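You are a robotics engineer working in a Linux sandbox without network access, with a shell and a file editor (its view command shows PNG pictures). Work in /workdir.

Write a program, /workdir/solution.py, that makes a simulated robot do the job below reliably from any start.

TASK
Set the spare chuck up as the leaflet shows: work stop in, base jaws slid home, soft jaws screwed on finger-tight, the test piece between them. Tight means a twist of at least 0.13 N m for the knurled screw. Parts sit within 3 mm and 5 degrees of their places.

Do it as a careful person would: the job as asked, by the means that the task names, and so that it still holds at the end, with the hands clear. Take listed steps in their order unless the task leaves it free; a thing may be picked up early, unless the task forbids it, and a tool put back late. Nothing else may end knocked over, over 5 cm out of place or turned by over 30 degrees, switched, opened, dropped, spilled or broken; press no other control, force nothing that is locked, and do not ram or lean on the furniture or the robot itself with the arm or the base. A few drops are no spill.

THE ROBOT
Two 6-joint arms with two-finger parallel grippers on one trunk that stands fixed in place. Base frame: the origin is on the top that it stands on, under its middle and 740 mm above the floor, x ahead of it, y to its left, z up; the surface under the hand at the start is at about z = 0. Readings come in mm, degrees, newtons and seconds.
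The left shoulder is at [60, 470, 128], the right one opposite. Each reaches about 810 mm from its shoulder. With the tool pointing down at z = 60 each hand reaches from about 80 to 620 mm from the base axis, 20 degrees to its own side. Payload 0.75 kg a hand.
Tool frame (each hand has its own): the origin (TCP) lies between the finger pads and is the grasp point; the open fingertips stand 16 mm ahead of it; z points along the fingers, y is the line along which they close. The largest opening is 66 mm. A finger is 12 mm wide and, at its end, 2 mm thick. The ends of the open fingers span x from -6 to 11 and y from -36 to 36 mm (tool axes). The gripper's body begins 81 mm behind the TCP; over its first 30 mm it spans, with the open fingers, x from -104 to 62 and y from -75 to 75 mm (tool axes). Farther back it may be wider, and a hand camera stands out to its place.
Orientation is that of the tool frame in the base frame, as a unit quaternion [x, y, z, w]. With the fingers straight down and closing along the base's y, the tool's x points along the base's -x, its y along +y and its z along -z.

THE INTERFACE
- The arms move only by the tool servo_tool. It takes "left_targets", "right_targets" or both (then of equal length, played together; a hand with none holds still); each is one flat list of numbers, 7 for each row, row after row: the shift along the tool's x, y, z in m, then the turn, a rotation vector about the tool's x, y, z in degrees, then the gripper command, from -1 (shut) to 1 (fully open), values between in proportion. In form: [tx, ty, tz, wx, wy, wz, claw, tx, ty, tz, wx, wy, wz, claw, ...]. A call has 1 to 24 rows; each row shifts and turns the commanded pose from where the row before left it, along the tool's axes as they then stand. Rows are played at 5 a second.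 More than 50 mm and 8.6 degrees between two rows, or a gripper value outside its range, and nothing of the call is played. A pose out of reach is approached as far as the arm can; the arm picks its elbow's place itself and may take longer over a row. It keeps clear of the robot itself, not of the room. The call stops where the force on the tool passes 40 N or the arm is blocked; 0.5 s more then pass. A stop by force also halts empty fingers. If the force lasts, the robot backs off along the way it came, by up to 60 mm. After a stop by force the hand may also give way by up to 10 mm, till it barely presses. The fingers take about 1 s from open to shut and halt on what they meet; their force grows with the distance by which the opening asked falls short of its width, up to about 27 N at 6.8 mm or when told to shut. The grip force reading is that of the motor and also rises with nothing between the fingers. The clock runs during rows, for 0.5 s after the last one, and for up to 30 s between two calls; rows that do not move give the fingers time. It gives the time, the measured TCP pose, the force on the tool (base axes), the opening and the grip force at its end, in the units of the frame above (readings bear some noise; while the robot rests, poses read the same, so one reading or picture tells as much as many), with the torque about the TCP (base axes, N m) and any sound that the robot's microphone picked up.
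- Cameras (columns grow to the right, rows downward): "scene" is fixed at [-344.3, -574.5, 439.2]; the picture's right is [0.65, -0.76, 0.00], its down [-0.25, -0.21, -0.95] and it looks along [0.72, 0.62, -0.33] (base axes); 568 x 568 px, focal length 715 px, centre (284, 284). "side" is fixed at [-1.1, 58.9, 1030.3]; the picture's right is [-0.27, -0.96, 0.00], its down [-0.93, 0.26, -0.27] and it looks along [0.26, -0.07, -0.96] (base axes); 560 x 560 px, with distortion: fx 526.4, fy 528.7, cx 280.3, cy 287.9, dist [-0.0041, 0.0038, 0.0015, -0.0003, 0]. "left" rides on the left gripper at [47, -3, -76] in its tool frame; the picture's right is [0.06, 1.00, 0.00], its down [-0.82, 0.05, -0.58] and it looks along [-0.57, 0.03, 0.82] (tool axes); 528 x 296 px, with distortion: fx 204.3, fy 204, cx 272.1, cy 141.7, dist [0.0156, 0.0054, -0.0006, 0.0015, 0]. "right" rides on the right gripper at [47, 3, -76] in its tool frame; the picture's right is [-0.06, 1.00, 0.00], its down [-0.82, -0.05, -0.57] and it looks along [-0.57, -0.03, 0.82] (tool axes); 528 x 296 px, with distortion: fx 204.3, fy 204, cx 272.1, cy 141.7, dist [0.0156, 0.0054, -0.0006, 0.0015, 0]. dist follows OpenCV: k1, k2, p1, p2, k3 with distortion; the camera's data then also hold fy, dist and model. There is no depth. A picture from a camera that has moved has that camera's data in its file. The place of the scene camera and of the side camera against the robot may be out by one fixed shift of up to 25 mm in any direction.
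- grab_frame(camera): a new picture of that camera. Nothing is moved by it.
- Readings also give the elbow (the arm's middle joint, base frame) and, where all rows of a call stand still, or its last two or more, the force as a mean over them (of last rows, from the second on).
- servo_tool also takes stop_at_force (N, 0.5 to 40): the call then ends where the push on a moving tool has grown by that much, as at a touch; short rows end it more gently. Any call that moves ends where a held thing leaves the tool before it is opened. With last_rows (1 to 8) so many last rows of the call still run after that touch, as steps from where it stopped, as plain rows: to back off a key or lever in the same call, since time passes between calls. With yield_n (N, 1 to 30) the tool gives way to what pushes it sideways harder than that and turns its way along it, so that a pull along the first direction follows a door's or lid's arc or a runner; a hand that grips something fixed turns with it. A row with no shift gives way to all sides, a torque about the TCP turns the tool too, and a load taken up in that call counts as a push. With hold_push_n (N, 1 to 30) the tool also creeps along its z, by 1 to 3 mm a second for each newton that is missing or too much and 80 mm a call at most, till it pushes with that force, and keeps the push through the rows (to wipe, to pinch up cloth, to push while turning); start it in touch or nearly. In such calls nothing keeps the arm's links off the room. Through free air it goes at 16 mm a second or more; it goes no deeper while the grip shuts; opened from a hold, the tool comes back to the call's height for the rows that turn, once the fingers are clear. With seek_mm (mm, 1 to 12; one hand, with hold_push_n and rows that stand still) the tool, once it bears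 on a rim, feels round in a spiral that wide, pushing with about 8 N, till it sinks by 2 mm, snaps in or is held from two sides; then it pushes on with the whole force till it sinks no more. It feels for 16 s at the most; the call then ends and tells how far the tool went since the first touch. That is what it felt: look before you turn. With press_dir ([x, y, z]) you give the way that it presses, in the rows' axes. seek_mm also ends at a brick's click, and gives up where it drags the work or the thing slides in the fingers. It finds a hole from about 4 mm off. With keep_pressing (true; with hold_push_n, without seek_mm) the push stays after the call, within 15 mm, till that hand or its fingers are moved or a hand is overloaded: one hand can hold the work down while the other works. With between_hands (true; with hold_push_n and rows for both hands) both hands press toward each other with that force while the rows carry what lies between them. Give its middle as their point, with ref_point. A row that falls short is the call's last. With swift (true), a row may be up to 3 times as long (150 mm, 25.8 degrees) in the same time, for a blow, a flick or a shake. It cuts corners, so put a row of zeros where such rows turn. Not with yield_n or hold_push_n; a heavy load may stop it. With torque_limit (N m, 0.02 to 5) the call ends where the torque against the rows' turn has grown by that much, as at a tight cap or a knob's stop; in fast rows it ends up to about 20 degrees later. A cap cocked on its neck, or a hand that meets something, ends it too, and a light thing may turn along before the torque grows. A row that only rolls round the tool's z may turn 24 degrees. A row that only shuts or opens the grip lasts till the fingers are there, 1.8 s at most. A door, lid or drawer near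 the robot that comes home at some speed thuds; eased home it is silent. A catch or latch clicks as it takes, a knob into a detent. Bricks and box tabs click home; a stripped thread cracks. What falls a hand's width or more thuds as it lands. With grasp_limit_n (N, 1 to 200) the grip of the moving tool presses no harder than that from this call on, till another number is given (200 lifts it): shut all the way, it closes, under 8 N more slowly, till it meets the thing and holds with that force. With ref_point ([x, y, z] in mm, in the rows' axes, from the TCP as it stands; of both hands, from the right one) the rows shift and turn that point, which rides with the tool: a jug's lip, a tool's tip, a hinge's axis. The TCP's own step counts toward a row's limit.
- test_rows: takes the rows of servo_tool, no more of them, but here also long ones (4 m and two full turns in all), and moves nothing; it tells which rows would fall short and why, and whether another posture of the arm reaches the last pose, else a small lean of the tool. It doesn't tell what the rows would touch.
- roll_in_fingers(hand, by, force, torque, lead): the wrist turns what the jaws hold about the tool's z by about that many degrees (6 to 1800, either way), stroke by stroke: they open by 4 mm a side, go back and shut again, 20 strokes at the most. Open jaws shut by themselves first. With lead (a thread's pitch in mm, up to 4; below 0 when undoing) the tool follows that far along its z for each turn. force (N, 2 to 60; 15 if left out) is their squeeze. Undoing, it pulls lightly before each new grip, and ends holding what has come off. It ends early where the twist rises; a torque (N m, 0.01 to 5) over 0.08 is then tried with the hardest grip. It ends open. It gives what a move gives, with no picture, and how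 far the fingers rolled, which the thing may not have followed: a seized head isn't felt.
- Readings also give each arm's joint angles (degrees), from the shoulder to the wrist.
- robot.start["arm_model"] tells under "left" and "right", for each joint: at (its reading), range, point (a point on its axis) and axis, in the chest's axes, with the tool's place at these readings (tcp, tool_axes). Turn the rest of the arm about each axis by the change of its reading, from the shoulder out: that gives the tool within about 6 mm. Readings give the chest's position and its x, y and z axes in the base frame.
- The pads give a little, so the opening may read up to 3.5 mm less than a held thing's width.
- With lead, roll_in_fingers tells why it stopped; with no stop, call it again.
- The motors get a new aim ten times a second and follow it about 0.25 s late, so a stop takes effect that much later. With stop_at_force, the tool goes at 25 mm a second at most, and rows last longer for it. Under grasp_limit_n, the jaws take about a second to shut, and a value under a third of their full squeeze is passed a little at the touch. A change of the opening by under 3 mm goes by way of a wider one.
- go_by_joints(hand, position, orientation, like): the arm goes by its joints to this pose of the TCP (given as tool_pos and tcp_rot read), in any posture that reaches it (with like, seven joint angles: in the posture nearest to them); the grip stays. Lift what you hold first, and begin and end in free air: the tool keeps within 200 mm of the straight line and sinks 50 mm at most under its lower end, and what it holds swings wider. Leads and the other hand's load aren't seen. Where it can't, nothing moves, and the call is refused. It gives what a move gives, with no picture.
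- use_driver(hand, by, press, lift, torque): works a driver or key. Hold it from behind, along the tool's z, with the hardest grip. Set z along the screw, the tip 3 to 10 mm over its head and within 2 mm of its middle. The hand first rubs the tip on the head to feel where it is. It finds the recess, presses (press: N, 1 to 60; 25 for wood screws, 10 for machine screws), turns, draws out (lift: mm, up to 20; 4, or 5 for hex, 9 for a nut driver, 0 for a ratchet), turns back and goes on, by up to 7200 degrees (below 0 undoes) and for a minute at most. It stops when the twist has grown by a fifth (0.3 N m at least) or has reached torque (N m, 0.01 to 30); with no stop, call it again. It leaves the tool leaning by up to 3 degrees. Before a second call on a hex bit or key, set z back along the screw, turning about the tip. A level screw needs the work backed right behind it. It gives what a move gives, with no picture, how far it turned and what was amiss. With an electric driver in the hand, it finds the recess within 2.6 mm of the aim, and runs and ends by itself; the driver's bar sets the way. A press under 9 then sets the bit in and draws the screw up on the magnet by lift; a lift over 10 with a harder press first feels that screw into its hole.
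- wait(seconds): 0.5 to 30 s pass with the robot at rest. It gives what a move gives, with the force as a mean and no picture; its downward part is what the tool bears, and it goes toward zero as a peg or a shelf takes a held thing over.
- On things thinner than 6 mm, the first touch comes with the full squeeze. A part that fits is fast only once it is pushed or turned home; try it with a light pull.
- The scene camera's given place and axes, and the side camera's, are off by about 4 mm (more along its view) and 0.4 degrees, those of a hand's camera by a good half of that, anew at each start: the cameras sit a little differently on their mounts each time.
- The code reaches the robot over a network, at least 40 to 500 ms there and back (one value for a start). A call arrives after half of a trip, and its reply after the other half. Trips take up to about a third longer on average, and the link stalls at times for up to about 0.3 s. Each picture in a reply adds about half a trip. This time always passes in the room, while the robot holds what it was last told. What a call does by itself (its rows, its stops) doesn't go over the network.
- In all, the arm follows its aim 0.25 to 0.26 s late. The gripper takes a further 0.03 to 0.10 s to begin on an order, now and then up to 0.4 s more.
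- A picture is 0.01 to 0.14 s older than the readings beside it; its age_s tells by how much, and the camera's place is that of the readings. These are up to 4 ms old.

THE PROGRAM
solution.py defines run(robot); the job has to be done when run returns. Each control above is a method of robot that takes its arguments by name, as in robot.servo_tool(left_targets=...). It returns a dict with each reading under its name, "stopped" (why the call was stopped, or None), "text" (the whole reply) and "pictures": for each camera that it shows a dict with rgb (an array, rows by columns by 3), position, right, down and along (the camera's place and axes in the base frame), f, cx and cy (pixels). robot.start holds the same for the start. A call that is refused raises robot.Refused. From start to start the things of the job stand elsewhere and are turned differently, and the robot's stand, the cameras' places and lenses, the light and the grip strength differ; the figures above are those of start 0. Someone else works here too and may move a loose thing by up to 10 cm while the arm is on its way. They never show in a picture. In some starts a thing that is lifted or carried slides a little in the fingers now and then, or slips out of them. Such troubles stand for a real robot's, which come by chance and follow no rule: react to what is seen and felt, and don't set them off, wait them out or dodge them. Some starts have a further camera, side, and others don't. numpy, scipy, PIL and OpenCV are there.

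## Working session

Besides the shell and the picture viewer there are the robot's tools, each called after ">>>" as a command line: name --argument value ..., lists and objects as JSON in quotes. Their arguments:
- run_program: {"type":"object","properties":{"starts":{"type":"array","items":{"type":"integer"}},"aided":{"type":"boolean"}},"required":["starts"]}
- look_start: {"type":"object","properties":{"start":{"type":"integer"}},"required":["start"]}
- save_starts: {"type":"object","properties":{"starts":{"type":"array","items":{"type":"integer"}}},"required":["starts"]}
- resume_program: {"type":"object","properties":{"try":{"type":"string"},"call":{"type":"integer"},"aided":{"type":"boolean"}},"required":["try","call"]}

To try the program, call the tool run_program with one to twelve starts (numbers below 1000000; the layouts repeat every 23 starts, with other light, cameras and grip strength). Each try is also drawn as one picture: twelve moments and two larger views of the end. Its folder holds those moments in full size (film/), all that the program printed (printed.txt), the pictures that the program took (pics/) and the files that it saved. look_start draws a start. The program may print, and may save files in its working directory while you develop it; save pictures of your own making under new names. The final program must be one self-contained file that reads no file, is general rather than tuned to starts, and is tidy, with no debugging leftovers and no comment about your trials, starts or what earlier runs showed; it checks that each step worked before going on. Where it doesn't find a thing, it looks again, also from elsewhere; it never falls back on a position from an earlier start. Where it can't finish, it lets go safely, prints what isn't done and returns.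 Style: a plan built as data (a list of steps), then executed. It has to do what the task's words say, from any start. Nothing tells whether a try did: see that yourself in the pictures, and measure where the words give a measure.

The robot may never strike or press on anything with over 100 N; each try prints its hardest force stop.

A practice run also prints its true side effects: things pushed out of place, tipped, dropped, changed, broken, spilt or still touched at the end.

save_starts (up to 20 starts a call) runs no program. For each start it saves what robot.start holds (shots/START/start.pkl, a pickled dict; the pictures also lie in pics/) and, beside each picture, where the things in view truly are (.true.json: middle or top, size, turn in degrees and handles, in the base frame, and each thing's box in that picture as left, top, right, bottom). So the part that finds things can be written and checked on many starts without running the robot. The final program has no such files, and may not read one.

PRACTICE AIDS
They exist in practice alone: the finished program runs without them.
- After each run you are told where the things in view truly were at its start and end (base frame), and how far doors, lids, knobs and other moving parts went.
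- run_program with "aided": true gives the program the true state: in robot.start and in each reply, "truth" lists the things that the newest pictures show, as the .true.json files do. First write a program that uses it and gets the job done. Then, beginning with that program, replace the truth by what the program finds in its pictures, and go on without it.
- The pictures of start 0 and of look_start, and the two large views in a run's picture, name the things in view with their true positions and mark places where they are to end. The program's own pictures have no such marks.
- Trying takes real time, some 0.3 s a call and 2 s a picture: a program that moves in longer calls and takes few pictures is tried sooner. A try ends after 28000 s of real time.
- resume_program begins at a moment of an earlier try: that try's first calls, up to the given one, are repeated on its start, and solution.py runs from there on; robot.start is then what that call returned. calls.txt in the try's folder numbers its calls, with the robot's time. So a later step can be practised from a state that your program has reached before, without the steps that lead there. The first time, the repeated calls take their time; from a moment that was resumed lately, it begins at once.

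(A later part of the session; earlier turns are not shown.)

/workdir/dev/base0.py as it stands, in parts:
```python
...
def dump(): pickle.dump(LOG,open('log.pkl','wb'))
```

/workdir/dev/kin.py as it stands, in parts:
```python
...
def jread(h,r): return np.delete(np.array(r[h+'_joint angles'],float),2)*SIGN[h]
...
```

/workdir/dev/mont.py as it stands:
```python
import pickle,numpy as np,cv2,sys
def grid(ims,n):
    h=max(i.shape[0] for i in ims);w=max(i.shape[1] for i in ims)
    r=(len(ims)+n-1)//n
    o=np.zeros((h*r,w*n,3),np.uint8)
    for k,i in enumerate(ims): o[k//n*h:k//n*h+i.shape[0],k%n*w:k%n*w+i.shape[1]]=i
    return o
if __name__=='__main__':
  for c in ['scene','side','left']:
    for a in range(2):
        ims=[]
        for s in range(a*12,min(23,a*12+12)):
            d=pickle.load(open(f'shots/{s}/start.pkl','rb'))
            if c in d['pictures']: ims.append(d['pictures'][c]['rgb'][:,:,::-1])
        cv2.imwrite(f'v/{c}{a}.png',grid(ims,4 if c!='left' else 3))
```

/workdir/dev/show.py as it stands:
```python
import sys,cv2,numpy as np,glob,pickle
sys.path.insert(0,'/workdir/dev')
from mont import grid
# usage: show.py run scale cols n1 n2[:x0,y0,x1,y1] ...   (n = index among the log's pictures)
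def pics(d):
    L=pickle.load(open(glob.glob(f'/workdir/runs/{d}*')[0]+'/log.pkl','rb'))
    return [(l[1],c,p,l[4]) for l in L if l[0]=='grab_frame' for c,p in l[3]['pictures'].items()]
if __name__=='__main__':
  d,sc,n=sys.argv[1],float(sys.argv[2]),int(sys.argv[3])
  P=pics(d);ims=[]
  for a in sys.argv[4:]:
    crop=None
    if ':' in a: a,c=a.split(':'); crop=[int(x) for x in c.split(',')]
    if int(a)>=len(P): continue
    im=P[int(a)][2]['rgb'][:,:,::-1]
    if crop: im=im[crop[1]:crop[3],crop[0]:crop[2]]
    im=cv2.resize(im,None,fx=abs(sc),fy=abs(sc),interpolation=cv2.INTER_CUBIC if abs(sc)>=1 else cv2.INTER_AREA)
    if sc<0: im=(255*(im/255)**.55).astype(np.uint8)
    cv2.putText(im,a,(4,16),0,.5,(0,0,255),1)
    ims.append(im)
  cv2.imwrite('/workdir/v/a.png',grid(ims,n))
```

View /workdir/v/a.png

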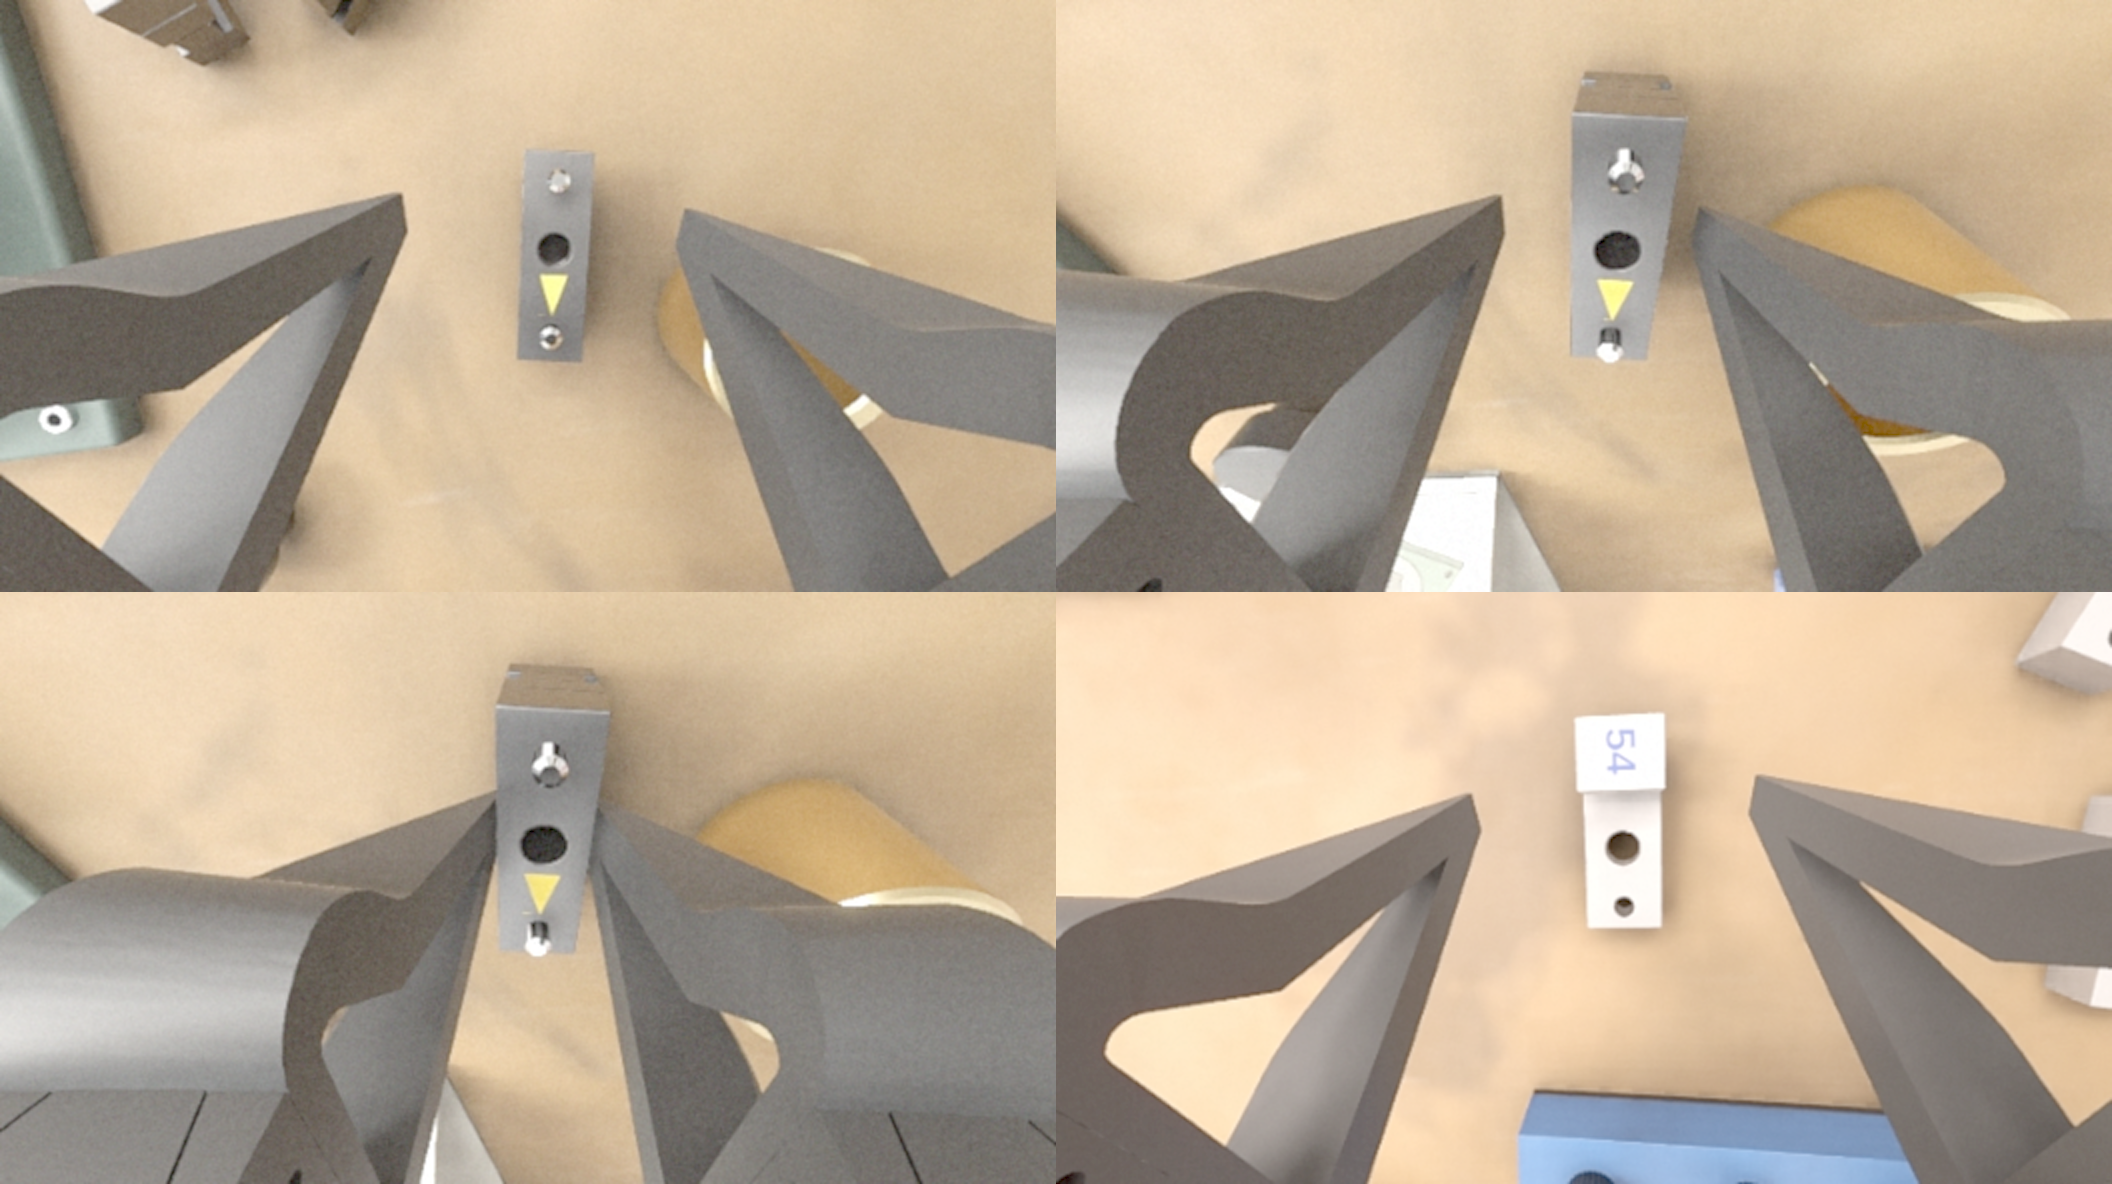

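```bash
cd /workdir; mkdir -p src; cat > src/a_geo.py <<'E'
import cv2
import numpy as np
from scipy.spatial.transform import Rotation


# ---------------------------------------------------------------- geometry
# Lengths are in mm, angles in degrees, poses are 4 x 4 matrices.

def frame(turn=None, place=(0, 0, 0)):
    pose = np.eye(4)
    if turn is not None:
        pose[:3, :3] = turn
    pose[:3, 3] = place
    return pose


def shift(x=0.0, y=0.0, z=0.0):
    return frame(place=(x, y, z))


def rot(x=0.0, y=0.0, z=0.0):
    """The pose that turns by a rotation vector."""
    return frame(cv2.Rodrigues(np.radians([x, y, z]).astype(float))[0])


def inv(pose):
    return frame(pose[:3, :3].T, -pose[:3, :3].T @ pose[:3, 3])


def apply(pose, points):
    return np.asarray(points, float) @ pose[:3, :3].T + pose[:3, 3]


def nudged(pose, step):
    """The pose shifted by step[:3] and turned by step[3:], along its own axes."""
    return pose @ shift(*step[:3]) @ rot(*step[3:])


def gap(a, b):
    """The step that nudges pose a into pose b."""
    between = inv(a) @ b
    return np.r_[between[:3, 3], Rotation.from_matrix(between[:3, :3]).as_rotvec(degrees=True)]


def unit(v):
    return v / np.maximum(np.linalg.norm(v, axis=-1, keepdims=True), 1e-9)


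def norm(v):
    return np.linalg.norm(v, axis=-1)


def bearing(v):
    return float(np.degrees(np.arctan2(v[1], v[0])))


def wrapped(angle):
    return (angle + 180) % 360 - 180


def tilt(pose):
    return float(np.degrees(np.arccos(np.clip(pose[2, 2], -1, 1))))


E
cat > src/b_shape.py <<'E'
# ---------------------------------------------------------------- shapes

class Shape:
    """A thing as a camera sees it: points along its edges, and the solids that hide them."""

    def __init__(self, step=1.5):
        self.step = step
        self.points, self.ways, self.signs = np.zeros((0, 3)), np.zeros((0, 3)), np.zeros(0)
        self.solids, self.rounds = [], []

    def edge(self, points, ways, sign):
        """With sign 1 the left of the edge, seen from outside, is the brighter side; 0 leaves it open."""
        self.points = np.vstack([self.points, points])
        self.ways = np.vstack([self.ways, np.broadcast_to(ways, points.shape)])
        self.signs = np.r_[self.signs, np.broadcast_to(sign, len(points))]

    def spaced(self, length):
        count = max(2, round(length / self.step))
        return (np.arange(count) + 0.5) / count

    def lines(self, corners, closed=False, sign=0):
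        corners = np.array(corners, float)
        for a, b in zip(corners if closed else corners[:-1], np.roll(corners, -1, 0)):
            way = unit(b - a)
            a, b = a + 0.6 * way, b - 0.6 * way
            self.edge(a + self.spaced(norm(b - a))[:, None] * (b - a), way, sign)

    def arc(self, x, y, z, radius, start=0, end=360, sign=0):
        angle = np.radians(start + (end - start) * self.spaced(np.radians(end - start) * max(radius, 4)))
        c, s = np.cos(angle), np.sin(angle)
        self.edge(np.c_[x + radius * c, y + radius * s, z + 0 * c], np.c_[-s, c, 0 * c], sign)

    def prism(self, sides, z0, z1):
        """An upright convex solid; a side is the bearing of its normal and its distance from the origin."""
        angle, distance = np.array(sides, float).T
        walls = np.c_[np.cos(np.radians(angle)), np.sin(np.radians(angle)), 0 * angle, -distance]
        self.solids.append(np.vstack([walls, [0, 0, 1, -z1], [0, 0, -1, z0]]))

    def block(self, x0, x1, y0, y1, z0, z1):
        self.prism([(0, x1), (90, y1), (180, -x0), (270, -y0)], z0, z1)

    def cylinder(self, x, radius, z0, z1, outlined=True):
        self.prism([(a, 0.992 * radius + x * np.cos(np.radians(a))) for a in range(0, 360, 15)], z0, z1)
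        if outlined:
            self.rounds.append((x, radius, z0 + (z1 - z0) * self.spaced(z1 - z0)))

    def extrusion(self, outline, depth):
        """The edges of a flat outline that is drawn out by the vector depth."""
        outline = np.array(outline, float)
        self.lines(outline, True)
        self.lines(outline + depth, True)
        for corner in outline:
            self.lines([corner, corner + depth])

    def add(self, other, pose):
        self.edge(apply(pose, other.points), other.ways @ pose[:3, :3].T, other.signs)
        self.solids += [planes @ inv(pose) for planes in other.solids]

    def hides(self, points, eye, margin):
        """Which points lie in or behind the solids, grown by margin, as seen from eye."""
        hidden = np.zeros(len(points), bool)
        for planes in self.solids:
            at_point = points @ planes[:, :3].T + planes[:, 3] - margin
            slope = eye @ planes[:, :3].T + planes[:, 3] - margin - at_point
            cut = -at_point / np.where(np.abs(slope) < 1e-9, 1e-9, slope)
            hidden |= np.where(slope < 0, cut, 0).max(1, initial=0) < np.where(slope < 0, 1, cut).min(1, initial=1)
        return hidden

    def seen_from(self, eye):
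        """Points, directions and signs of the edges and round outlines in sight of eye."""
        points, ways, signs = [self.points], [self.ways], [self.signs]
        for x, radius, heights in self.rounds:
            toward = eye[:2] - (x, 0)
            if norm(toward) > 1.05 * radius:
                for side in (-1, 1):
                    angle = np.arctan2(toward[1], toward[0]) + side * np.arccos(radius / norm(toward))
                    foot = (x + radius * np.cos(angle), radius * np.sin(angle))
                    points.append(np.c_[np.tile(foot, (len(heights), 1)), heights])
                    ways.append(np.tile((0.0, 0, 1), (len(heights), 1)))
                    signs.append(0 * heights)
        points, ways, signs = np.vstack(points), np.vstack(ways), np.concatenate(signs)
        shown = ~self.hides(points, eye, -0.15)
        return points[shown], ways[shown], signs[shown]


E
cat > dev/models0.py <<'E'
CH=dict(R=80,top=70,bore=20,hub=30,hw=11,floor=47,rib0=57,rib1=61,ribw=8,br=63,ba=42,ring=6.5,plate=95,pz=12,cs=82,csr=5.5,csz=13)
def chuck(R,top,bore,hub,hw,floor,rib0,rib1,ribw,br,ba,ring,plate,pz,cs,csr,csz):
    t=Shape(2.5)
    def at(r,y): return np.sqrt(r*r-y*y)
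    def ang(r): return np.degrees(np.arcsin(hw/r))
    t.arc(0,0,top,R,ang(R)+1,119-ang(R)); t.arc(0,0,top,hub,-ang(hub)+3,ang(hub)-3); t.arc(0,0,floor,R,-ang(R)+1,ang(R)-1)
    for s in (-1,1):
        t.lines([(at(hub,hw),s*hw,top),(at(R,hw),s*hw,top),(at(R,hw),s*hw,rib1),(at(R,ribw),s*ribw,rib1),(at(R,ribw),s*ribw,rib0),(at(R,hw),s*hw,rib0),(at(R,hw),s*hw,floor)])
        t.lines([(at(hub,ribw),s*ribw,rib1),(at(R,ribw),s*ribw,rib1)])
        t.arc(br*np.cos(np.radians(ba)),s*br*np.sin(np.radians(ba)),top,ring,sign=-1)
        t.block(hub-2,at(R,hw),*sorted((s*ribw,s*(hw+1))),rib0,rib1)
    t.prism([(-90,-hw),(210,-hw)]+[(a,R*.997) for a in np.arange(12,109,8)],floor-1,top)
    c=Shape(2.5)
    for a in (180,60,-60): c.add(t,rot(z=a))
    c.arc(0,0,top,bore); c.cylinder(0,hub,floor-1,top,False); c.cylinder(0,R,pz,floor)
    c.block(-plate,plate,-plate,plate,0,pz)
    for x in (-cs,cs):
        for y in (-cs,cs): c.arc(x,y,csz,csr,sign=1)
    return c
BJ=dict(L=31,w=10,top=35,g0=8.5,g1=15.5,neck=7,hx=3,hr=5,a0=-4.7,a1=-17.5,aw=4.3,px=22.5,px2=-22.5,pr=3,pz=39)
def basejaw(L,w,top,g0,g1,neck,hx,hr,a0,a1,aw,px,px2,pr,pz):
    s=Shape()
    half=[(w,0),(w,g0),(neck,g0),(neck,g1),(w,g1),(w,top)]
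    s.extrusion([(-L,y,z) for y,z in half]+[(-L,-y,z) for y,z in half[::-1]],(2*L,0,0))
    s.block(-L,L,-w,w,0,g0);s.block(-L,L,-neck,neck,0,top);s.block(-L,L,-w,w,g1,top)
    s.step=1
    s.arc(hx,0,top,hr); s.lines([(a0,-aw,top),(a0,aw,top),(a1,0,top)],True,1)
    for x in (px,px2): s.cylinder(x,pr,top,pz); s.arc(x,0,pz,pr)
    return s
SJ=dict(L=31.5,w=12,top=30,low=16,sx=-11,hx=6,hr=5.3,px=25,pr=3.3)
def softjaw(L,w,top,low,sx,hx,hr,px,pr):
    s=Shape()
    s.extrusion([(x,-w,z) for x,z in [(-L,0),(L,0),(L,low),(sx,low),(sx,top),(-L,top)]],(0,2*w,0))
    s.block(-L,L,-w,w,0,low);s.block(-L,sx,-w,w,0,top)
    s.step=1
    s.arc(hx,0,low,hr,sign=-1);s.arc(px,0,low,pr,sign=-1)
    return s
E
cat > src/d_view.py <<'E'
# ---------------------------------------------------------------- pictures

class View:
    """A picture with its lens, its colour gradients and the mask of the pixels that show the room."""

    def __init__(self, picture):
        self.rgb = np.asarray(picture["rgb"], np.float32)
        self.focal = np.array([picture["f"], picture.get("fy", picture["f"])], float)
        self.centre = np.array([picture["cx"], picture["cy"]], float)
        self.dist = np.array(picture.get("dist", np.zeros(5)), float)
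        turn = np.array([picture["right"], picture["down"], picture["along"]]).T
        self.pose = frame(Rotation.from_matrix(turn).as_matrix(), picture["position"])
        self.smooth = cv2.GaussianBlur(self.rgb, (0, 0), 0.6)
        self.grad = [cv2.Scharr(self.smooth, -1, 1 - k, k, scale=1 / 32) for k in (0, 1)]
        self.free = np.zeros(self.rgb.shape[:2], np.uint8)
        self.free[3:-3, 3:-3] = 1

    def project(self, points):
        """Pixels of points in the camera's frame."""
        flat = np.clip(points[..., :2] / np.maximum(points[..., 2:], 1e-3), -4, 4)
        x, y = flat[..., 0], flat[..., 1]
        r = x * x + y * y
        k1, k2, p1, p2, k3 = self.dist
        swell = 1 + r * (k1 + r * (k2 + r * k3))
        return self.centre + self.focal * np.stack([x * swell + 2 * p1 * x * y + p2 * (r + 2 * x * x),
                                                    y * swell + 2 * p2 * x * y + p1 * (r + 2 * y * y)], -1)

    def rays(self, pixels):
        """Directions, in the camera's frame, of the rays through pixels."""
        lens = np.array([[self.focal[0], 0, self.centre[0]], [0, self.focal[1], self.centre[1]], [0, 0, 1]])
        flat = cv2.undistortPoints(np.array(pixels, float).reshape(-1, 1, 2), lens, self.dist)[:, 0]
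        return np.c_[flat, np.ones(len(flat))]

    def shows(self, pixels):
        return sample(self.free, pixels, cv2.INTER_NEAREST) > 0

    def outline(self, shape, pose, blockers=()):
        """Points, pixels, normals and signs of the edges in sight; poses are in the camera's frame."""
        points, ways, signs = shape.seen_from(inv(pose)[:3, 3])
        spots = apply(pose, points)
        pixels = self.project(spots)
        along = self.project(spots + 0.1 * ways @ pose[:3, :3].T) - pixels
        keep = self.shows(pixels) & (spots[:, 2] > 15) & (norm(along) * spots[:, 2] > 0.025 * self.focal[0])
        for other, place in blockers:
            back = inv(place)
            keep[keep] = ~other.hides(apply(back, spots[keep]), back[:3, 3], 1.0)
        along = unit(along[keep])
        return points[keep], pixels[keep], np.c_[along[:, 1], -along[:, 0]], signs[keep]

    def edges_near(self, pixels, normals, signs, reach):
        """How far along its normal each pixel is from the likeliest edge, and that edge's strength."""
        steps = np.arange(-np.ceil(reach) - 0.5, np.ceil(reach) + 0.6, 0.5)
        ways = np.c_[-normals[:, 1], normals[:, 0]]
        spots = (pixels[:, None, None] + steps[:, None, None] * normals[:, None, None]
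                 + np.array([-1.0, 0, 1])[:, None] * ways[:, None, None])
        gx, gy = (sample(g, spots).mean(2) for g in self.grad)
        across = gx * normals[:, :1, None] + gy * normals[:, 1:, None]
        strength = norm(across)
        before, here, after = strength[:, :-2], strength[:, 1:-1], strength[:, 2:]
        peak = (here >= before) & (here > after) & (here > 2.5)
        peak &= here > 1.7 * norm(gx * ways[:, :1, None] + gy * ways[:, 1:, None])[:, 1:-1]
        peak &= signs[:, None] * across.sum(2)[:, 1:-1] >= 0
        merit = peak * here / (here + 15) * np.exp(-(steps[1:-1] / reach) ** 2)
        best = np.arange(len(pixels)), merit.argmax(1)
        bend = np.minimum(before[best] - 2 * here[best] + after[best], -1e-6)
        offset = steps[1:-1][best[1]] + np.clip(0.25 * (before[best] - after[best]) / bend, -0.5, 0.5)
        return offset, here[best] * peak[best]

    def fit(self, shape, prior, spread, start=None, blockers=(), reaches=(5, 3.5, 2.5, 1.5, 1.5)):
        """Pull a shape onto the picture's edges; spread is the prior's error along and about the shape's axes."""
        pose = prior if start is None else start
        stiffness = np.diag(1 / np.square(np.array(spread, float)))
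        for reach in reaches:
            points, pixels, normals, signs = self.outline(shape, pose, blockers)
            if len(points) < 12:
                return Fit(pose, 0.0, 0, np.zeros((6, 6)))
            offset, strength = self.edges_near(pixels, normals, signs, reach)
            found = pixels + offset[:, None] * normals
            for _ in range(3):
                now = self.project(apply(pose, points))
                miss = ((found - now) * normals).sum(1)
                slope = np.stack([((self.project(apply(pose @ probe, points)) - now) * normals).sum(1)
                                  for probe in PROBES], 1) / PROBE
                scale = 0.3 * reach
                weight = strength / (strength + 8) / (scale ** 2 + miss ** 2) / 3
                known = slope.T @ (weight[:, None] * slope)
                pull = slope.T @ (weight * miss) + stiffness @ gap(pose, prior)
                pose = nudged(pose, np.linalg.solve(known + stiffness, pull))
        hits = (strength > 0) & (np.abs(miss) < 0.7)
        return Fit(pose, float(hits.mean()), int(hits.sum()), known)

    def grain(self, blur):
        """Two maps whose blend by the doubled angle of a normal tells how well an edge there agrees with it."""
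        gx, gy = self.grad
        maps = np.dstack([(gx * gx - gy * gy).sum(2), 2 * (gx * gy).sum(2)])
        maps *= (self.free / (norm(maps) + 60))[..., None]
        return cv2.GaussianBlur(maps.astype(np.float32), (0, 0), blur)

    def search(self, shape, poses, reach, blockers=(), keep=3):
        """Slide each pose over the picture by up to reach pixels; gives the best matches, the best first."""
        grain = cv2.copyMakeBorder(self.grain(1.2), *[reach] * 4, cv2.BORDER_CONSTANT)
        windows = np.lib.stride_tricks.sliding_window_view(grain, (2 * reach + 1,) * 2, (0, 1))
        matches = []
        for pose in poses:
            points, pixels, normals, _ = self.outline(shape, pose, blockers)
            if len(points) < 12:
                continue
            some = slice(None, None, 1 + len(points) // 250)
            (col, row), (nx, ny) = np.rint(pixels[some]).astype(int).T, normals[some].T
            blend = np.c_[nx * nx - ny * ny, 2 * nx * ny].astype(np.float32)
            score = np.tensordot(blend, windows[row, col], 2) / (len(col) + 10)
            down, right = np.unravel_index(score.argmax(), score.shape)
            middle = apply(pose, points.mean(0))
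            moved = self.rays(self.project(middle) + (right - reach, down - reach))[0] * middle[2]
            matches.append((score.max(), shift(*(moved - middle)) @ pose))
        return [pose for _, pose in sorted(matches, key=lambda match: -match[0])[:keep]]


Fit = namedtuple("Fit", "pose share hits known")
PROBE = 0.01
PROBES = [nudged(np.eye(4), step) for step in PROBE * np.eye(6)]


def sample(image, pixels, how=cv2.INTER_CUBIC):
    grid = np.asarray(pixels, np.float32).reshape(len(pixels), -1, 2)
    return cv2.remap(image, grid, None, how).reshape(pixels.shape[:-1] + image.shape[2:])


E
sed -i '1i from collections import namedtuple\n' src/a_geo.py
cat > dev/lib0.py <<'E'
import sys;sys.path.insert(0,'/workdir/dev')
for f in ['src/a_geo.py','src/b_shape.py','src/d_view.py','dev/models0.py']: exec(open('/workdir/'+f).read())
from show import pics
from mont import grid
import pickle,kin
from scipy.optimize import least_squares
np.set_printoptions(precision=2,suppress=True,linewidth=200)
MOUNT={'left':shift(47.04,-2.85,-75.69)@rot(-28.07,-26.44,83.63),'right':shift(47.02,2.94,-75.89)@rot(-26.85,-28.52,90.23)}
def draw(v,items,sc=2,crop=None,gam=.7):
    im=cv2.resize((255*(v.rgb[:,:,::-1]/255)**gam).astype(np.uint8),None,fx=sc,fy=sc,interpolation=cv2.INTER_CUBIC)
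    for k,px in enumerate(items):
        for p in px: cv2.circle(im,tuple(np.rint(((p+.5)*sc-.5)*16).astype(int)),8 if sc<3 else 16,[(0,0,255),(0,255,0),(255,0,255),(255,255,0)][k%4],-1,cv2.LINE_AA,4)
    if crop is not None: im=im[int(max(crop[1],0)*sc):int(crop[3]*sc),int(max(crop[0],0)*sc):int(crop[2]*sc)]
    return im
E
cat > dev/f1.py <<'E'
from lib0 import *
P=pics('005');v=View(P[18][2]);C=inv(MOUNT['left'])
def tri(obs):
    def r(x): return np.concatenate([v.project(apply(C,[x[0],s*(x[1]+o/2),x[2]]))-np.array(p)/2 for s,o,p in obs])
    s=least_squares(r,[0,0,0]);print(s.x,s.fun)
tri([(-1,65.9,(401,193)),(1,65.9,(686,209)),(-1,46.1,(445,195)),(1,46.1,(645,206))])
tri([(-1,65.9,(407,232)),(1,65.9,(677,248)),(-1,46.1,(448,234)),(1,46.1,(637,245))])
tri([(-1,65.9,(184,388)),(1,65.9,(955,428)),(1,46.1,(834,416)),(1,19.8,(690,408)),(-1,19.8,(402,394))])
def onplane(s,o,p,y=0):
    d=MOUNT['left'][:3,:3]@v.rays(np.array(p)/2)[0];c=MOUNT['left'][:3,3];t=(s*(o/2+y)-c[1])/d[1];print(c+t*d)
onplane(-1,65.9,(60,275));onplane(1,65.9,(1030,318));onplane(-1,65.9,(258,590));onplane(1,65.9,(793,590))
for p in [(200,279),(880,315)]:
    d=MOUNT['left'][:3,:3]@v.rays(np.array(p)/2)[0];print(d, MOUNT['left'][:3,3]+d*35)
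E
cd dev; python3 f1.py
```

```text
[ 7.16  0.94 15.46] [ 0.8  -0.08  0.37 -0.21 -0.02  0.15  0.44  0.21]
[-2.41  0.54 13.64] [ 0.33  0.33  0.09 -0.61  0.13  0.43  0.46 -0.11]
[ 15.08   3.79 -50.13] [-14.44   0.67 -11.69  -3.87  -2.34  -0.41   2.4    0.55   4.16   1.86]
[ 30.19 -32.95 -53.41]
[ 29.73  32.95 -52.4 ]
[-12.34 -32.95 -56.49]
[-14.33  32.95 -54.48]
[-0.62 -0.8   0.82] [ 25.5  -30.81 -46.84]
[-0.59  0.85  0.77] [ 26.46  26.74 -48.59]
```

```bash
cd /workdir; cat >> dev/lib0.py <<'E'
def fingers(o,F):
    T1,T2,A,B=F
    s=Shape(1.5)
    for k in (-1,1):
        s.lines([(x,k*(y+o/2),z) for x,y,z in (A,T1,T2,B)],sign=-k)
    return s
E
cat > dev/f2.py <<'E'
from lib0 import *
x0=np.array([7.2,.9,15.5,-2.4,.5,13.6,24,.2,-10.1,.2])
def F(x): return x[:3],x[3:6],(x[6],x[7],-35),(x[8],x[9],-35)
V=[]
for s in range(23):
    d=pickle.load(open(f'../shots/{s}/start.pkl','rb'))
    for k,h in enumerate(MOUNT): V.append((View(d['pictures'][h]),h,d[h+'_opening'],2*s+k))
P=pics('005')
for i in [18,25,26,27,25,26]: V.append((View(P[i][2]),'left',P[i][3]['left_opening'],0))
x=np.r_[x0,np.zeros(46*6)];sp=np.array([1.5,1.5,1.5,.2,.2,.2])
for it in range(3):
    O=[]
    for v,h,o,k in V:
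        sh=fingers(o,F(x));pr=inv(MOUNT[h])
        f=max((v.fit(sh,pr,sp,st,reaches=r) for st,r in [(pr,(14,10,7,5,3,2,1.5)),(pr,(7,5,3,2,1.5))]),key=lambda f:f.share)
        pts,px,n,sg=v.outline(sh,f.pose);off,st=v.edges_near(px,n,sg,1.5);ok=(st>5)&(abs(off)<1.2)
        # segment id
        pts=pts[ok];side=np.sign(pts[:,1]);seg=np.where(pts[:,0]>x[0],0,np.where(pts[:,0]<x[3],2,1))
        O.append((v.rays((px+off[:,None]*n)[ok]),side,seg))
        if it==2: print(h,k,o,round(f.share,2),gap(pr,f.pose))
    def res(x):
        T1,T2,A,B=F(x);C=np.array([A,T1,T2,B]);R=[]
        for (v,h,o,k),(ry,side,seg) in zip(V,O):
            T=nudged(inv(MOUNT[h]),x[10+6*k:16+6*k])
            a,b=C[seg].copy(),C[seg+1].copy()
            for q in (a,b): q[:,1]=side*(q[:,1]+o/2)
            l=np.cross(apply(T,a),apply(T,b));R.append((l*ry).sum(1)/norm(l[:,:2])*204)
        return np.concatenate(R+[(x[10:].reshape(-1,6)/sp).ravel()])
    s=least_squares(res,x,max_nfev=6);x=s.x;print(x[:10],s.fun.std())
print(x[10:].reshape(-1,6).mean(0),x[10:].reshape(-1,6).std(0))
E
cd dev; time python3 f2.py | awk 'NR<12 || NR>44'
```

```text
[  8.34   0.96  18.08  -1.95   0.76  17.52  20.65  18.67 -16.05   3.47] 0.31587747443180386
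[  8.65   0.79  17.66  -1.28   0.32  16.46  19.19  23.82 -18.41   4.7 ] 0.27563626066990904
left 0 65.9 0.93 [-0.84 -0.43 -2.1   0.11 -0.02 -0.05]
right 1 65.9 0.73 [ 0.61  3.1  -1.02  0.05 -0.02 -0.19]
left 2 65.9 0.92 [-3.3   0.4   2.18  0.07  0.06 -0.  ]
right 3 65.9 0.77 [ 3.74 -0.55 -1.93 -0.1   0.25 -0.  ]
left 4 65.9 0.91 [ 2.03  1.33  1.45 -0.04  0.03 -0.01]
right 5 65.9 0.9 [-1.62 -0.39  2.66  0.08  0.14 -0.09]
left 6 66.1 0.92 [-2.19 -1.09  3.27  0.07 -0.09  0.12]
right 7 66.1 0.94 [ 1.69 -0.97 -1.1  -0.05  0.07  0.13]
left 8 66.1 0.82 [-0.13  0.64 -0.96  0.03  0.04  0.05]
left 42 66.1 0.92 [-1.66 -1.28  5.13  0.1  -0.03  0.16]
right 43 66.1 0.8 [-0.96  1.36  2.31 -0.01  0.22  0.06]
left 44 66.0 0.88 [ 1.11 -1.45 -1.99  0.13  0.1   0.06]
right 45 66.0 0.93 [ 0.64  3.77  2.13 -0.06  0.04 -0.1 ]
left 0 65.9 0.97 [-0.86 -0.45 -2.04  0.12  0.   -0.04]
left 0 46.1 0.98 [-1.08 -0.43 -1.5   0.08  0.   -0.06]
left 0 19.8 0.8 [-0.78 -0.44 -2.19  0.09  0.03 -0.04]
left 0 19.8 0.87 [-0.77 -0.45 -2.3   0.07 -0.02 -0.02]
left 0 46.1 0.98 [-1.08 -0.43 -1.5   0.08  0.   -0.06]
left 0 19.8 0.8 [-0.78 -0.44 -2.19  0.09  0.03 -0.04]
[  8.71   0.77  17.57  -0.99   0.12  15.93  19.13  23.91 -19.01   5.01] 0.27371248527872283
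[ 0.   -0.26 -0.    0.04  0.    0.01] [1.85 1.43 2.67 0.08 0.1  0.12]
real	0m21.074s
user	0m24.111s
sys	0m0.552s
```

```bash
cd /workdir; cat >> dev/lib0.py <<'E'
FING=((8.71,.77,17.57),(-.99,.12,15.93),(19.13,23.91,-35),(-19.01,5.01,-35))
def mask_fingers(v,mount,o):
    T1,T2,A,B=map(np.array,FING);C=inv(mount);m=np.zeros_like(v.free)
    for k in (-1,1):
        pr=lambda ps:v.project(apply(C,[(x,k*(y+o/2),z) for x,y,z in ps]))
        a,t1,t2,b=pr([A,T1,T2,B]);h0,h1=pr([(30.6,5,-50.6),(30.6,15,-50.6)])
        far=t2+unit(b-t2)*500
        cv2.fillPoly(m,[np.rint([t1,t2,far,t1+unit(a-t1)*900]).astype(np.int32)],1)
        cv2.fillPoly(m,[np.rint([h0,h0+unit(h1-h0)*900,far]).astype(np.int32)],1)
    v.free[cv2.dilate(m,np.ones((7,7),np.uint8))>0]=0
def cal_mount(vs,h):
    pr=inv(MOUNT[h]);sp=np.array([2,2,2.5,.2,.2,.2]);G=[]
    for v,o in vs:
        sh=fingers(o,FING)
        f=max((v.fit(sh,pr,sp,st,reaches=r) for st,r in [(pr,(14,10,7,5,3,2,1.5)),(pr,(7,5,3,2,1.5))]),key=lambda f:f.share)
        G.append(gap(pr,f.pose))
    return inv(nudged(pr,np.median(G,0)))
def load(run):
    P=pics(run);V=[]
    M={h:cal_mount([(View(p),r[h+'_opening']) for t,c,p,r in P if c==h][:25],h) for h in MOUNT if any(p[1]==h for p in P)}
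    for t,c,p,r in P:
        v=View(p);v.hand=c;v.r=r;v.tag=t
        if c in M: mask_fingers(v,M[c],r[c+'_opening']);v.q=kin.jread(c,r);v.tool=v.pose@inv(MOUNT[c]);v.pose=v.tool@M[c]
        V.append(v)
    return V,M
def allpts(sh,eye):
    s=sh.solids;sh.solids=[];p=sh.seen_from(eye)[0];sh.solids=s;return p
def ba(obs,cams,objs,models,fixed=(),reach=1.5,iters=3,camprior=None,show=False):
    # obs: (view, cam key, obj key); cams: key->pose; objs: key->[model name, pose, prior, spread]; models: name->(fn,params)
    idx={};n=0
    for k in cams: idx['c',k]=n;n+=6
    for k in objs: idx['o',k]=n;n+=6
    for m,(fn,pa) in models.items():
        for k in pa:
            if (m,k) not in fixed and m not in fixed: idx[m,k]=n;n+=1
    for it in range(iters):
        H=np.eye(n)*1e-3;g=np.zeros(n);S={};ss=[];stat=[]
        for m,(fn,pa) in models.items():
            S[m]=fn(**pa)
            for k in pa:
                if (m,k) in idx: S[m,k]=fn(**dict(pa,**{k:pa[k]+1e-5}));H[idx[m,k],idx[m,k]]+=1
        for v,ck,ok in obs:
            m,T=objs[ok][:2];C=cams[ck];X=inv(C)@T;eye=inv(X)[:3,3]
            bl=[(S[objs[o][0]],inv(C)@objs[o][1]) for o in objs if o!=ok and o[0]==ok[0]]
            pts,px,nr,sg=v.outline(S[m],X,bl)
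            if len(pts)<10: continue
            off,st=v.edges_near(px,nr,sg,reach)
            A=allpts(S[m],eye);ii=norm(pts[:,None]-A).argmin(1)
            cols=[];J=[]
            def d(X2,p2,e): return ((v.project(apply(X2,p2))-px)*nr).sum(1)/e
            for j in range(6):
                J+=[d(inv(C@PROBES[j])@T,pts,PROBE),d(X@PROBES[j],pts,PROBE)];cols+=[idx['c',ck]+j,idx['o',ok]+j]
            for k in models[m][1]:
                if (m,k) in idx:
                    B=allpts(S[m,k],eye)
                    if len(B)==len(A): J.append(d(X,B[ii],1e-5));cols.append(idx[m,k])
            J=np.array(J).T;w=st/(st+8)/((.25*reach)**2+off**2)
            H[np.ix_(cols,cols)]+=J.T@(w[:,None]*J);g[cols]+=J.T@(w*off);ss.append(off[st>0]);stat.append((ck,ok,round(float(np.mean((st>0)&(abs(off)<.7))),2)))
        for k,(m,T,pr,sp) in objs.items():
            i=idx['o',k];W=1/np.square(np.array(sp,float));H[i:i+6,i:i+6]+=np.diag(W);g[i:i+6]+=W*gap(T,pr)
        x=np.linalg.solve(H,g)
        for k in cams: cams[k]=nudged(cams[k],x[idx['c',k]:][:6])
        for k in objs: objs[k][1]=nudged(objs[k][1],x[idx['o',k]:][:6])
        for m,(fn,pa) in models.items():
            for k in pa:
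                if (m,k) in idx: pa[k]+=x[idx[m,k]]
    print('median',np.median(abs(np.concatenate(ss))))
    if show:
        sd=np.sqrt(np.diag(np.linalg.inv(H)))
        for m,(fn,pa) in models.items(): print(m,', '.join(f'{k}={pa[k]:.2f}'+(f'({sd[idx[m,k]]:.2f})' if (m,k) in idx else '') for k in pa))
    return stat
E
cat > dev/f3.py <<'E'
from lib0 import *
import time
V,M=load('005')
S=chuck(**CH);T=shift(272,48,0);cams={}
t=time.time()
for i in range(18):
    v=V[i];pr=inv(v.pose)@T
    c=v.search(S,[pr@shift(z=z)@rot(z=a) for z in (-12,-6,0,6,12,18) for a in (-4,-2,0,2,4)],30)
    f=max((v.fit(S,pr,[20,20,20,5,5,5],s,reaches=(8,6,5,4,3,2,1.5)) for s in c),key=lambda f:f.hits)
    cams[i]=T@inv(f.pose);print(i,round(f.share,2),f.hits,gap(v.pose,cams[i]))
print(time.time()-t)
objs={'0c':['ch',T,T,[.001]*6]};models={'ch':(chuck,CH)}
obs=[(V[i],i,'0c') for i in cams]
for r in (6,4,3,2,1.5): st=ba(obs,cams,objs,models,[('ch','R'),('ch','top')],r,show=r==1.5)
print(st)
pickle.dump((cams,CH),open('f3.pkl','wb'))
cv2.imwrite('../v/a.png',grid([draw(V[i],[V[i].outline(chuck(**CH),inv(cams[i])@T)[1]],2,(100,0,450,296)) for i in (2,4,6,8,10,12)],3))
E
cd dev; time python3 f3.py
```

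```text
0 0.62 396 [ -0.77 -14.98  -3.26  -0.38  -2.85  -0.5 ]
1 0.59 339 [ -2.38 -15.3   -3.22  -0.44  -2.5   -0.52]
2 0.62 329 [ -3.32 -15.29  -3.02  -0.46  -2.28  -0.43]
3 0.72 286 [ -5.18 -12.76 -10.85  -0.55  -1.95  -0.84]
4 0.64 325 [ -4.54 -12.85 -12.54  -0.23  -2.15  -0.61]
5 0.76 440 [ -4.24 -14.07 -12.45  -0.33  -2.46  -0.81]
6 0.43 232 [-10.05 -10.18 -12.42  -0.37  -0.73  -1.57]
7 0.54 180 [ -9.8   -1.87 -13.25   0.4   -3.61  -0.45]
8 0.64 297 [-17.37  -3.43  -3.23  -2.27  -1.14   0.03]
9 0.59 280 [-16.68  -2.94  -2.76  -2.17  -0.89   0.23]
10 0.68 343 [-11.86  11.16   7.14  -1.16   0.96   1.76]
11 0.74 388 [-11.88  10.97   6.52  -0.87   1.13   1.69]
12 0.7 334 [-12.43   5.78   7.13   0.51   1.55   1.74]
13 0.73 364 [-13.38  12.81   2.95  -1.57   1.03   1.54]
14 0.59 316 [ 4.71 20.15  2.72  0.56  1.75  1.62]
15 0.6 262 [-15.2    4.29   2.23  -2.2   -0.35   0.96]
16 0.56 321 [13.13 -8.6  -5.58  1.45 -2.1  -0.56]
17 0.74 142 [11.29 -6.04 -6.88  2.47 -1.32 -0.13]
3.8880374431610107
median 0.2722576662982599
median 0.2338047019501392
median 0.2069690563313782
median 0.1928633945776303
median 0.1894497747400531
ch R=80.00, top=70.00, bore=20.43(0.02), hub=29.91(0.02), hw=10.49(0.01), floor=48.40(0.05), rib0=58.44(0.12), rib1=61.51(0.04), ribw=7.50(0.01), br=62.24(0.02), ba=42.02(0.02), ring=6.54(0.01), plate=95.00(1.00), pz=12.00(1.00), cs=83.79(0.10), csr=6.20(0.10), csz=12.46(0.21)
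[(0, '0c', 0.75), (1, '0c', 0.75), (2, '0c', 0.76), (3, '0c', 0.81), (4, '0c', 0.81), (5, '0c', 0.88), (6, '0c', 0.76), (7, '0c', 0.66), (8, '0c', 0.79), (9, '0c', 0.79), (10, '0c', 0.8), (11, '0c', 0.82), (12, '0c', 0.77), (13, '0c', 0.86), (14, '0c', 0.81), (15, '0c', 0.73), (16, '0c', 0.75), (17, '0c', 0.81)]
real	0m11.325s
user	0m13.599s
sys	0m1.122s
```

View /workdir/v/a.png

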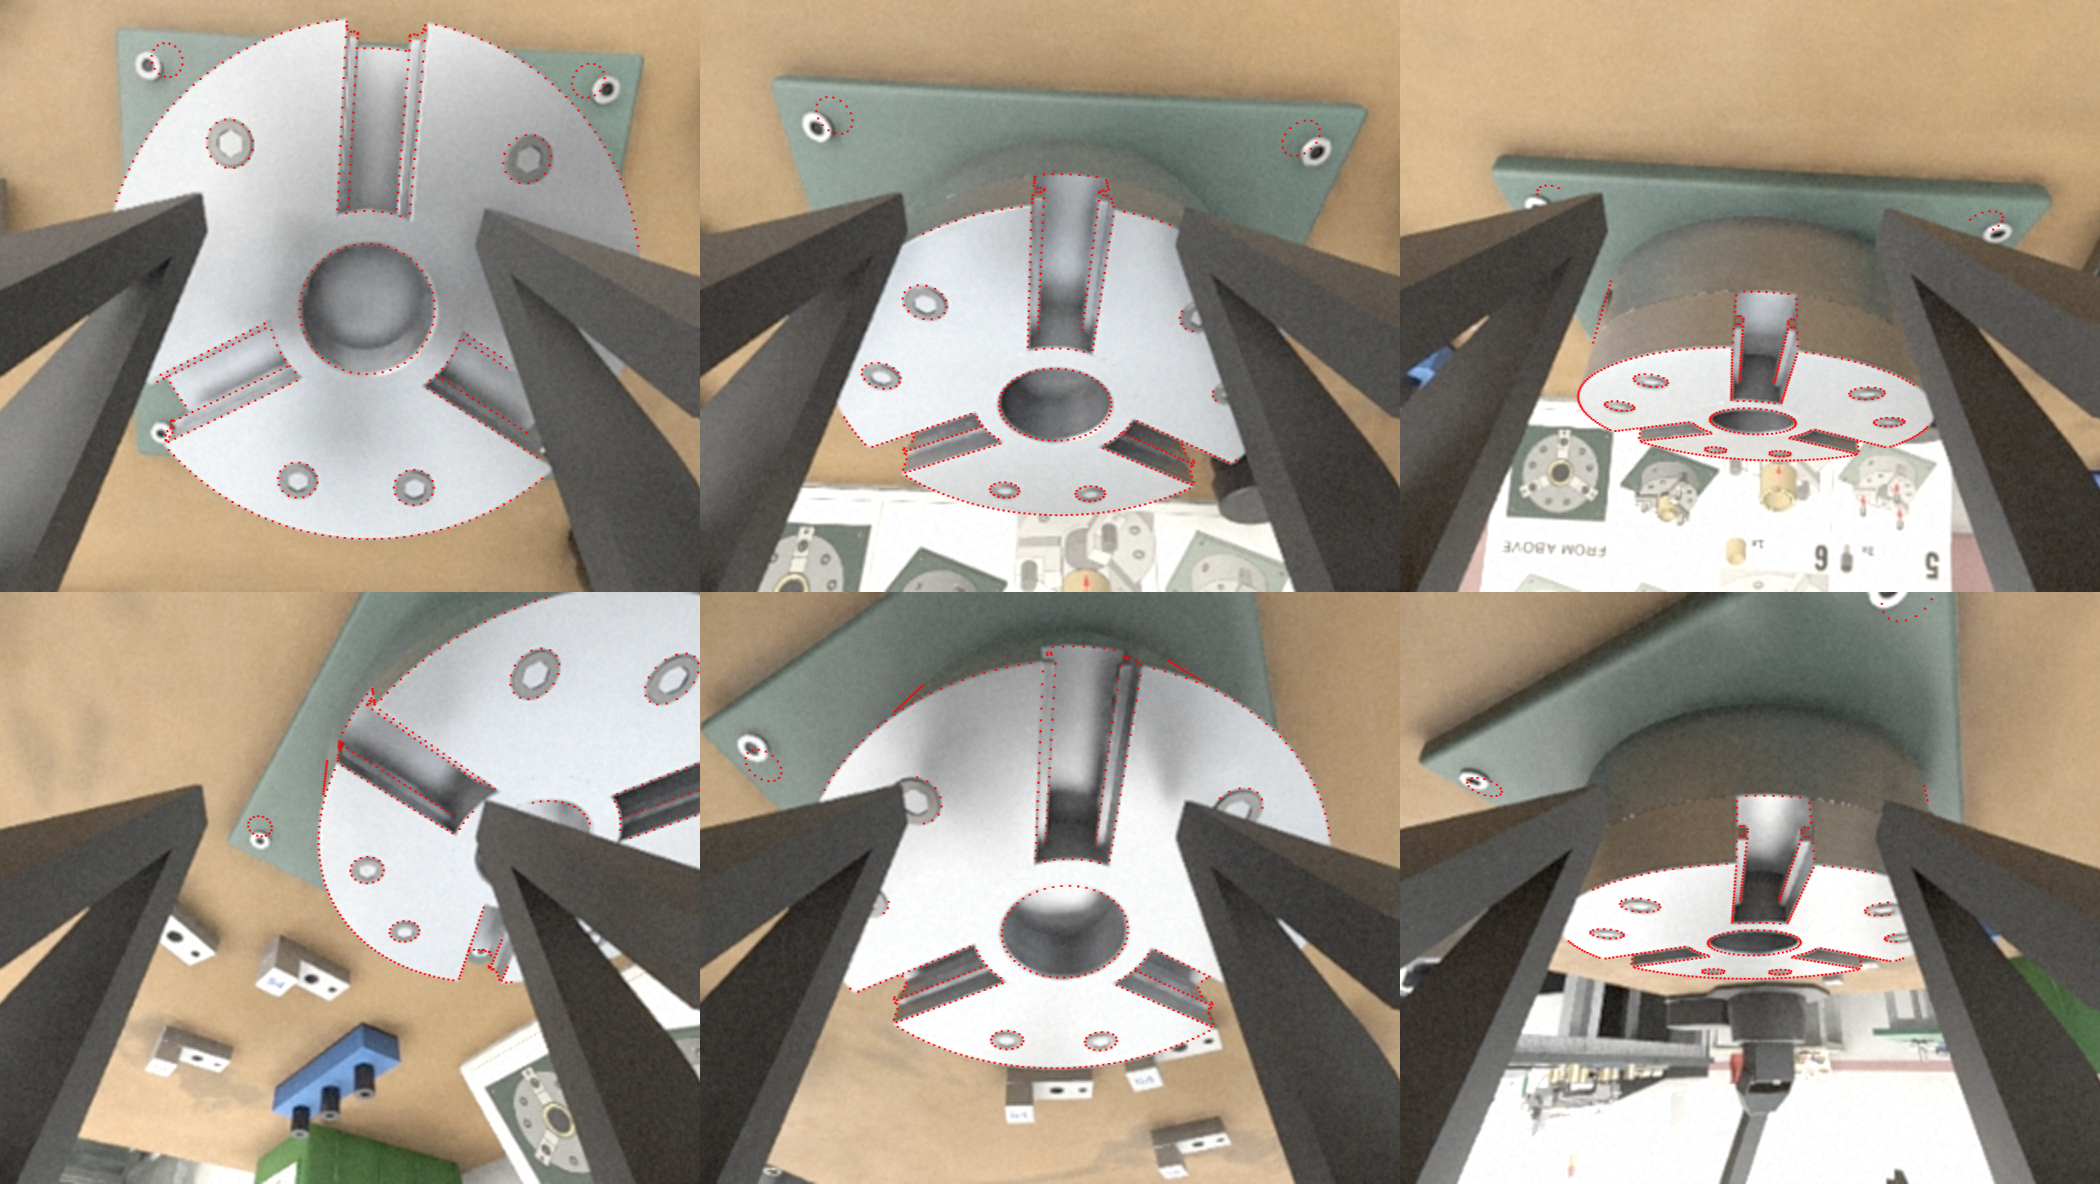

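```bash
cd /workdir; cat >> dev/models0.py <<'E'
ST=dict(r=24,rt=23.5,top=34,h0=18,rs=19.5,rb=19)
def stop(r,rt,top,h0,rs,rb):
    s=Shape();s.arc(0,0,top,rt);s.arc(0,0,h0,r);s.arc(0,0,.5,rb);s.cylinder(0,r,h0,top-.6);s.cylinder(0,rs,1.2,h0);return s
RG=dict(r=26.5,rt=26.3,ri=20,top=47.5,ti=47.5,rb=26.3)
def ring(r,rt,ri,top,ti,rb):
    s=Shape();s.arc(0,0,top,rt);s.arc(0,0,ti,ri);s.arc(0,0,.5,rb);s.cylinder(0,r,1,46.5);return s
HO=dict(L=75,w=20,top=24,sp=50,r=9,rt=8.8,zt=46,hr=3.9)
def holder(L,w,top,sp,r,rt,zt,hr):
    s=Shape(2.5);s.extrusion([(-L,-w,0),(L,-w,0),(L,w,0),(-L,w,0)],(0,0,top));s.block(-L,L,-w,w,0,top);s.step=1.5
    for x in (-sp,0,sp): s.arc(x,0,zt,rt);s.arc(x,0,top,r);s.arc(x,0,zt,hr,sign=-1);s.cylinder(x,r,top,zt-.4)
    return s
E
cat > dev/f4.py <<'E'
from lib0 import *
import json
V,M=load('005')
cams,CH=pickle.load(open('f3.pkl','rb'));CH.update(cs=88,csr=4.5,plate=100,csz=14)
T=shift(272,48,0)
models={'ch':(chuck,CH),'base jaw':(basejaw,BJ),'soft jaw':(softjaw,SJ),'work stop':(stop,ST),'test piece':(ring,RG),'screw holder':(holder,HO)}
objs={'0c':['ch',T,T,[.001]*6]}
obs=[(V[i],i,'0c') for i in cams]
for r in (6,4,3,2,1.5): st=ba(obs,cams,objs,{'ch':models['ch']},[('ch','R'),('ch','top')],r,show=r==1.5)
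for k,t in enumerate(json.load(open('../shots/0/pics/000_side.true.json'))['things']):
    if t['name'] in models:
        X=shift(*t['centre'][:2])@rot(z=t['yaw']);objs[f'0_{k}']=[t['name'],X,X,[.3,.3,.01,.01,.01,.3]]
S={m:f(**p) for m,(f,p) in models.items()}
def find(v,C,k,reach,zs=(0,)):
    m,X=objs[k][:2];pr=inv(C)@X
    if len(v.outline(S[m],pr)[0])<.6*len(S[m].seen_from(inv(pr)[:3,3])[0]) or norm(pr[:3,3])>330: return
    c=v.search(S[m],[pr@shift(z=z) for z in zs],reach)
    return max((v.fit(S[m],pr,[20,20,10,2,2,3],s) for s in c),key=lambda f:f.hits)
for i in (0,1,8,9,13,14,15,16):
    for k in list(objs)[1:]:
        f=find(V[i],cams[i],k,15)
        if f: print(i,k,objs[k][0],round(f.share,2),(cams[i]@f.pose-objs[k][1])[:3,3])
pickle.dump((cams,CH,objs),open('f4.pkl','wb'))
E
cd dev; time python3 f4.py
```

```text
median 0.2503521079613109
median 0.22337377364283942
median 0.20429389141142076
median 0.19200789760463385
median 0.1887225813195193
ch R=80.00, top=70.00, bore=20.43(0.02), hub=29.91(0.02), hw=10.49(0.01), floor=48.38(0.05), rib0=58.42(0.12), rib1=61.52(0.04), ribw=7.50(0.01), br=62.24(0.02), ba=42.02(0.02), ring=6.54(0.01), plate=100.00(1.00), pz=12.00(1.00), cs=88.36(1.00), csr=5.57(1.00), csz=11.85(1.00)
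0 0_1 base jaw 0.74 [-14.     0.31  -2.92]
1 0_1 base jaw 0.68 [-13.77   0.28  -2.46]
1 0_2 soft jaw 0.79 [-12.86   1.97   2.7 ]
8 0_2 soft jaw 0.8 [-14.27   3.15   2.21]
8 0_4 soft jaw 0.8 [-11.25  -8.19  -5.64]
9 0_4 soft jaw 0.77 [-14.03  -6.3   -3.45]
13 0_2 soft jaw 0.76 [-13.5   -1.47  -0.4 ]
13 0_4 soft jaw 0.83 [-13.69  -5.01  -3.28]
14 0_4 soft jaw 0.82 [-13.61  -0.4    1.75]
15 0_2 soft jaw 0.87 [-14.52  -3.75  -2.39]
15 0_4 soft jaw 0.82 [-13.9   -5.9   -3.62]
16 0_0 work stop 0.87 [-8.87  1.49 -5.12]
real	0m7.061s
user	0m6.640s
sys	0m0.779s
```

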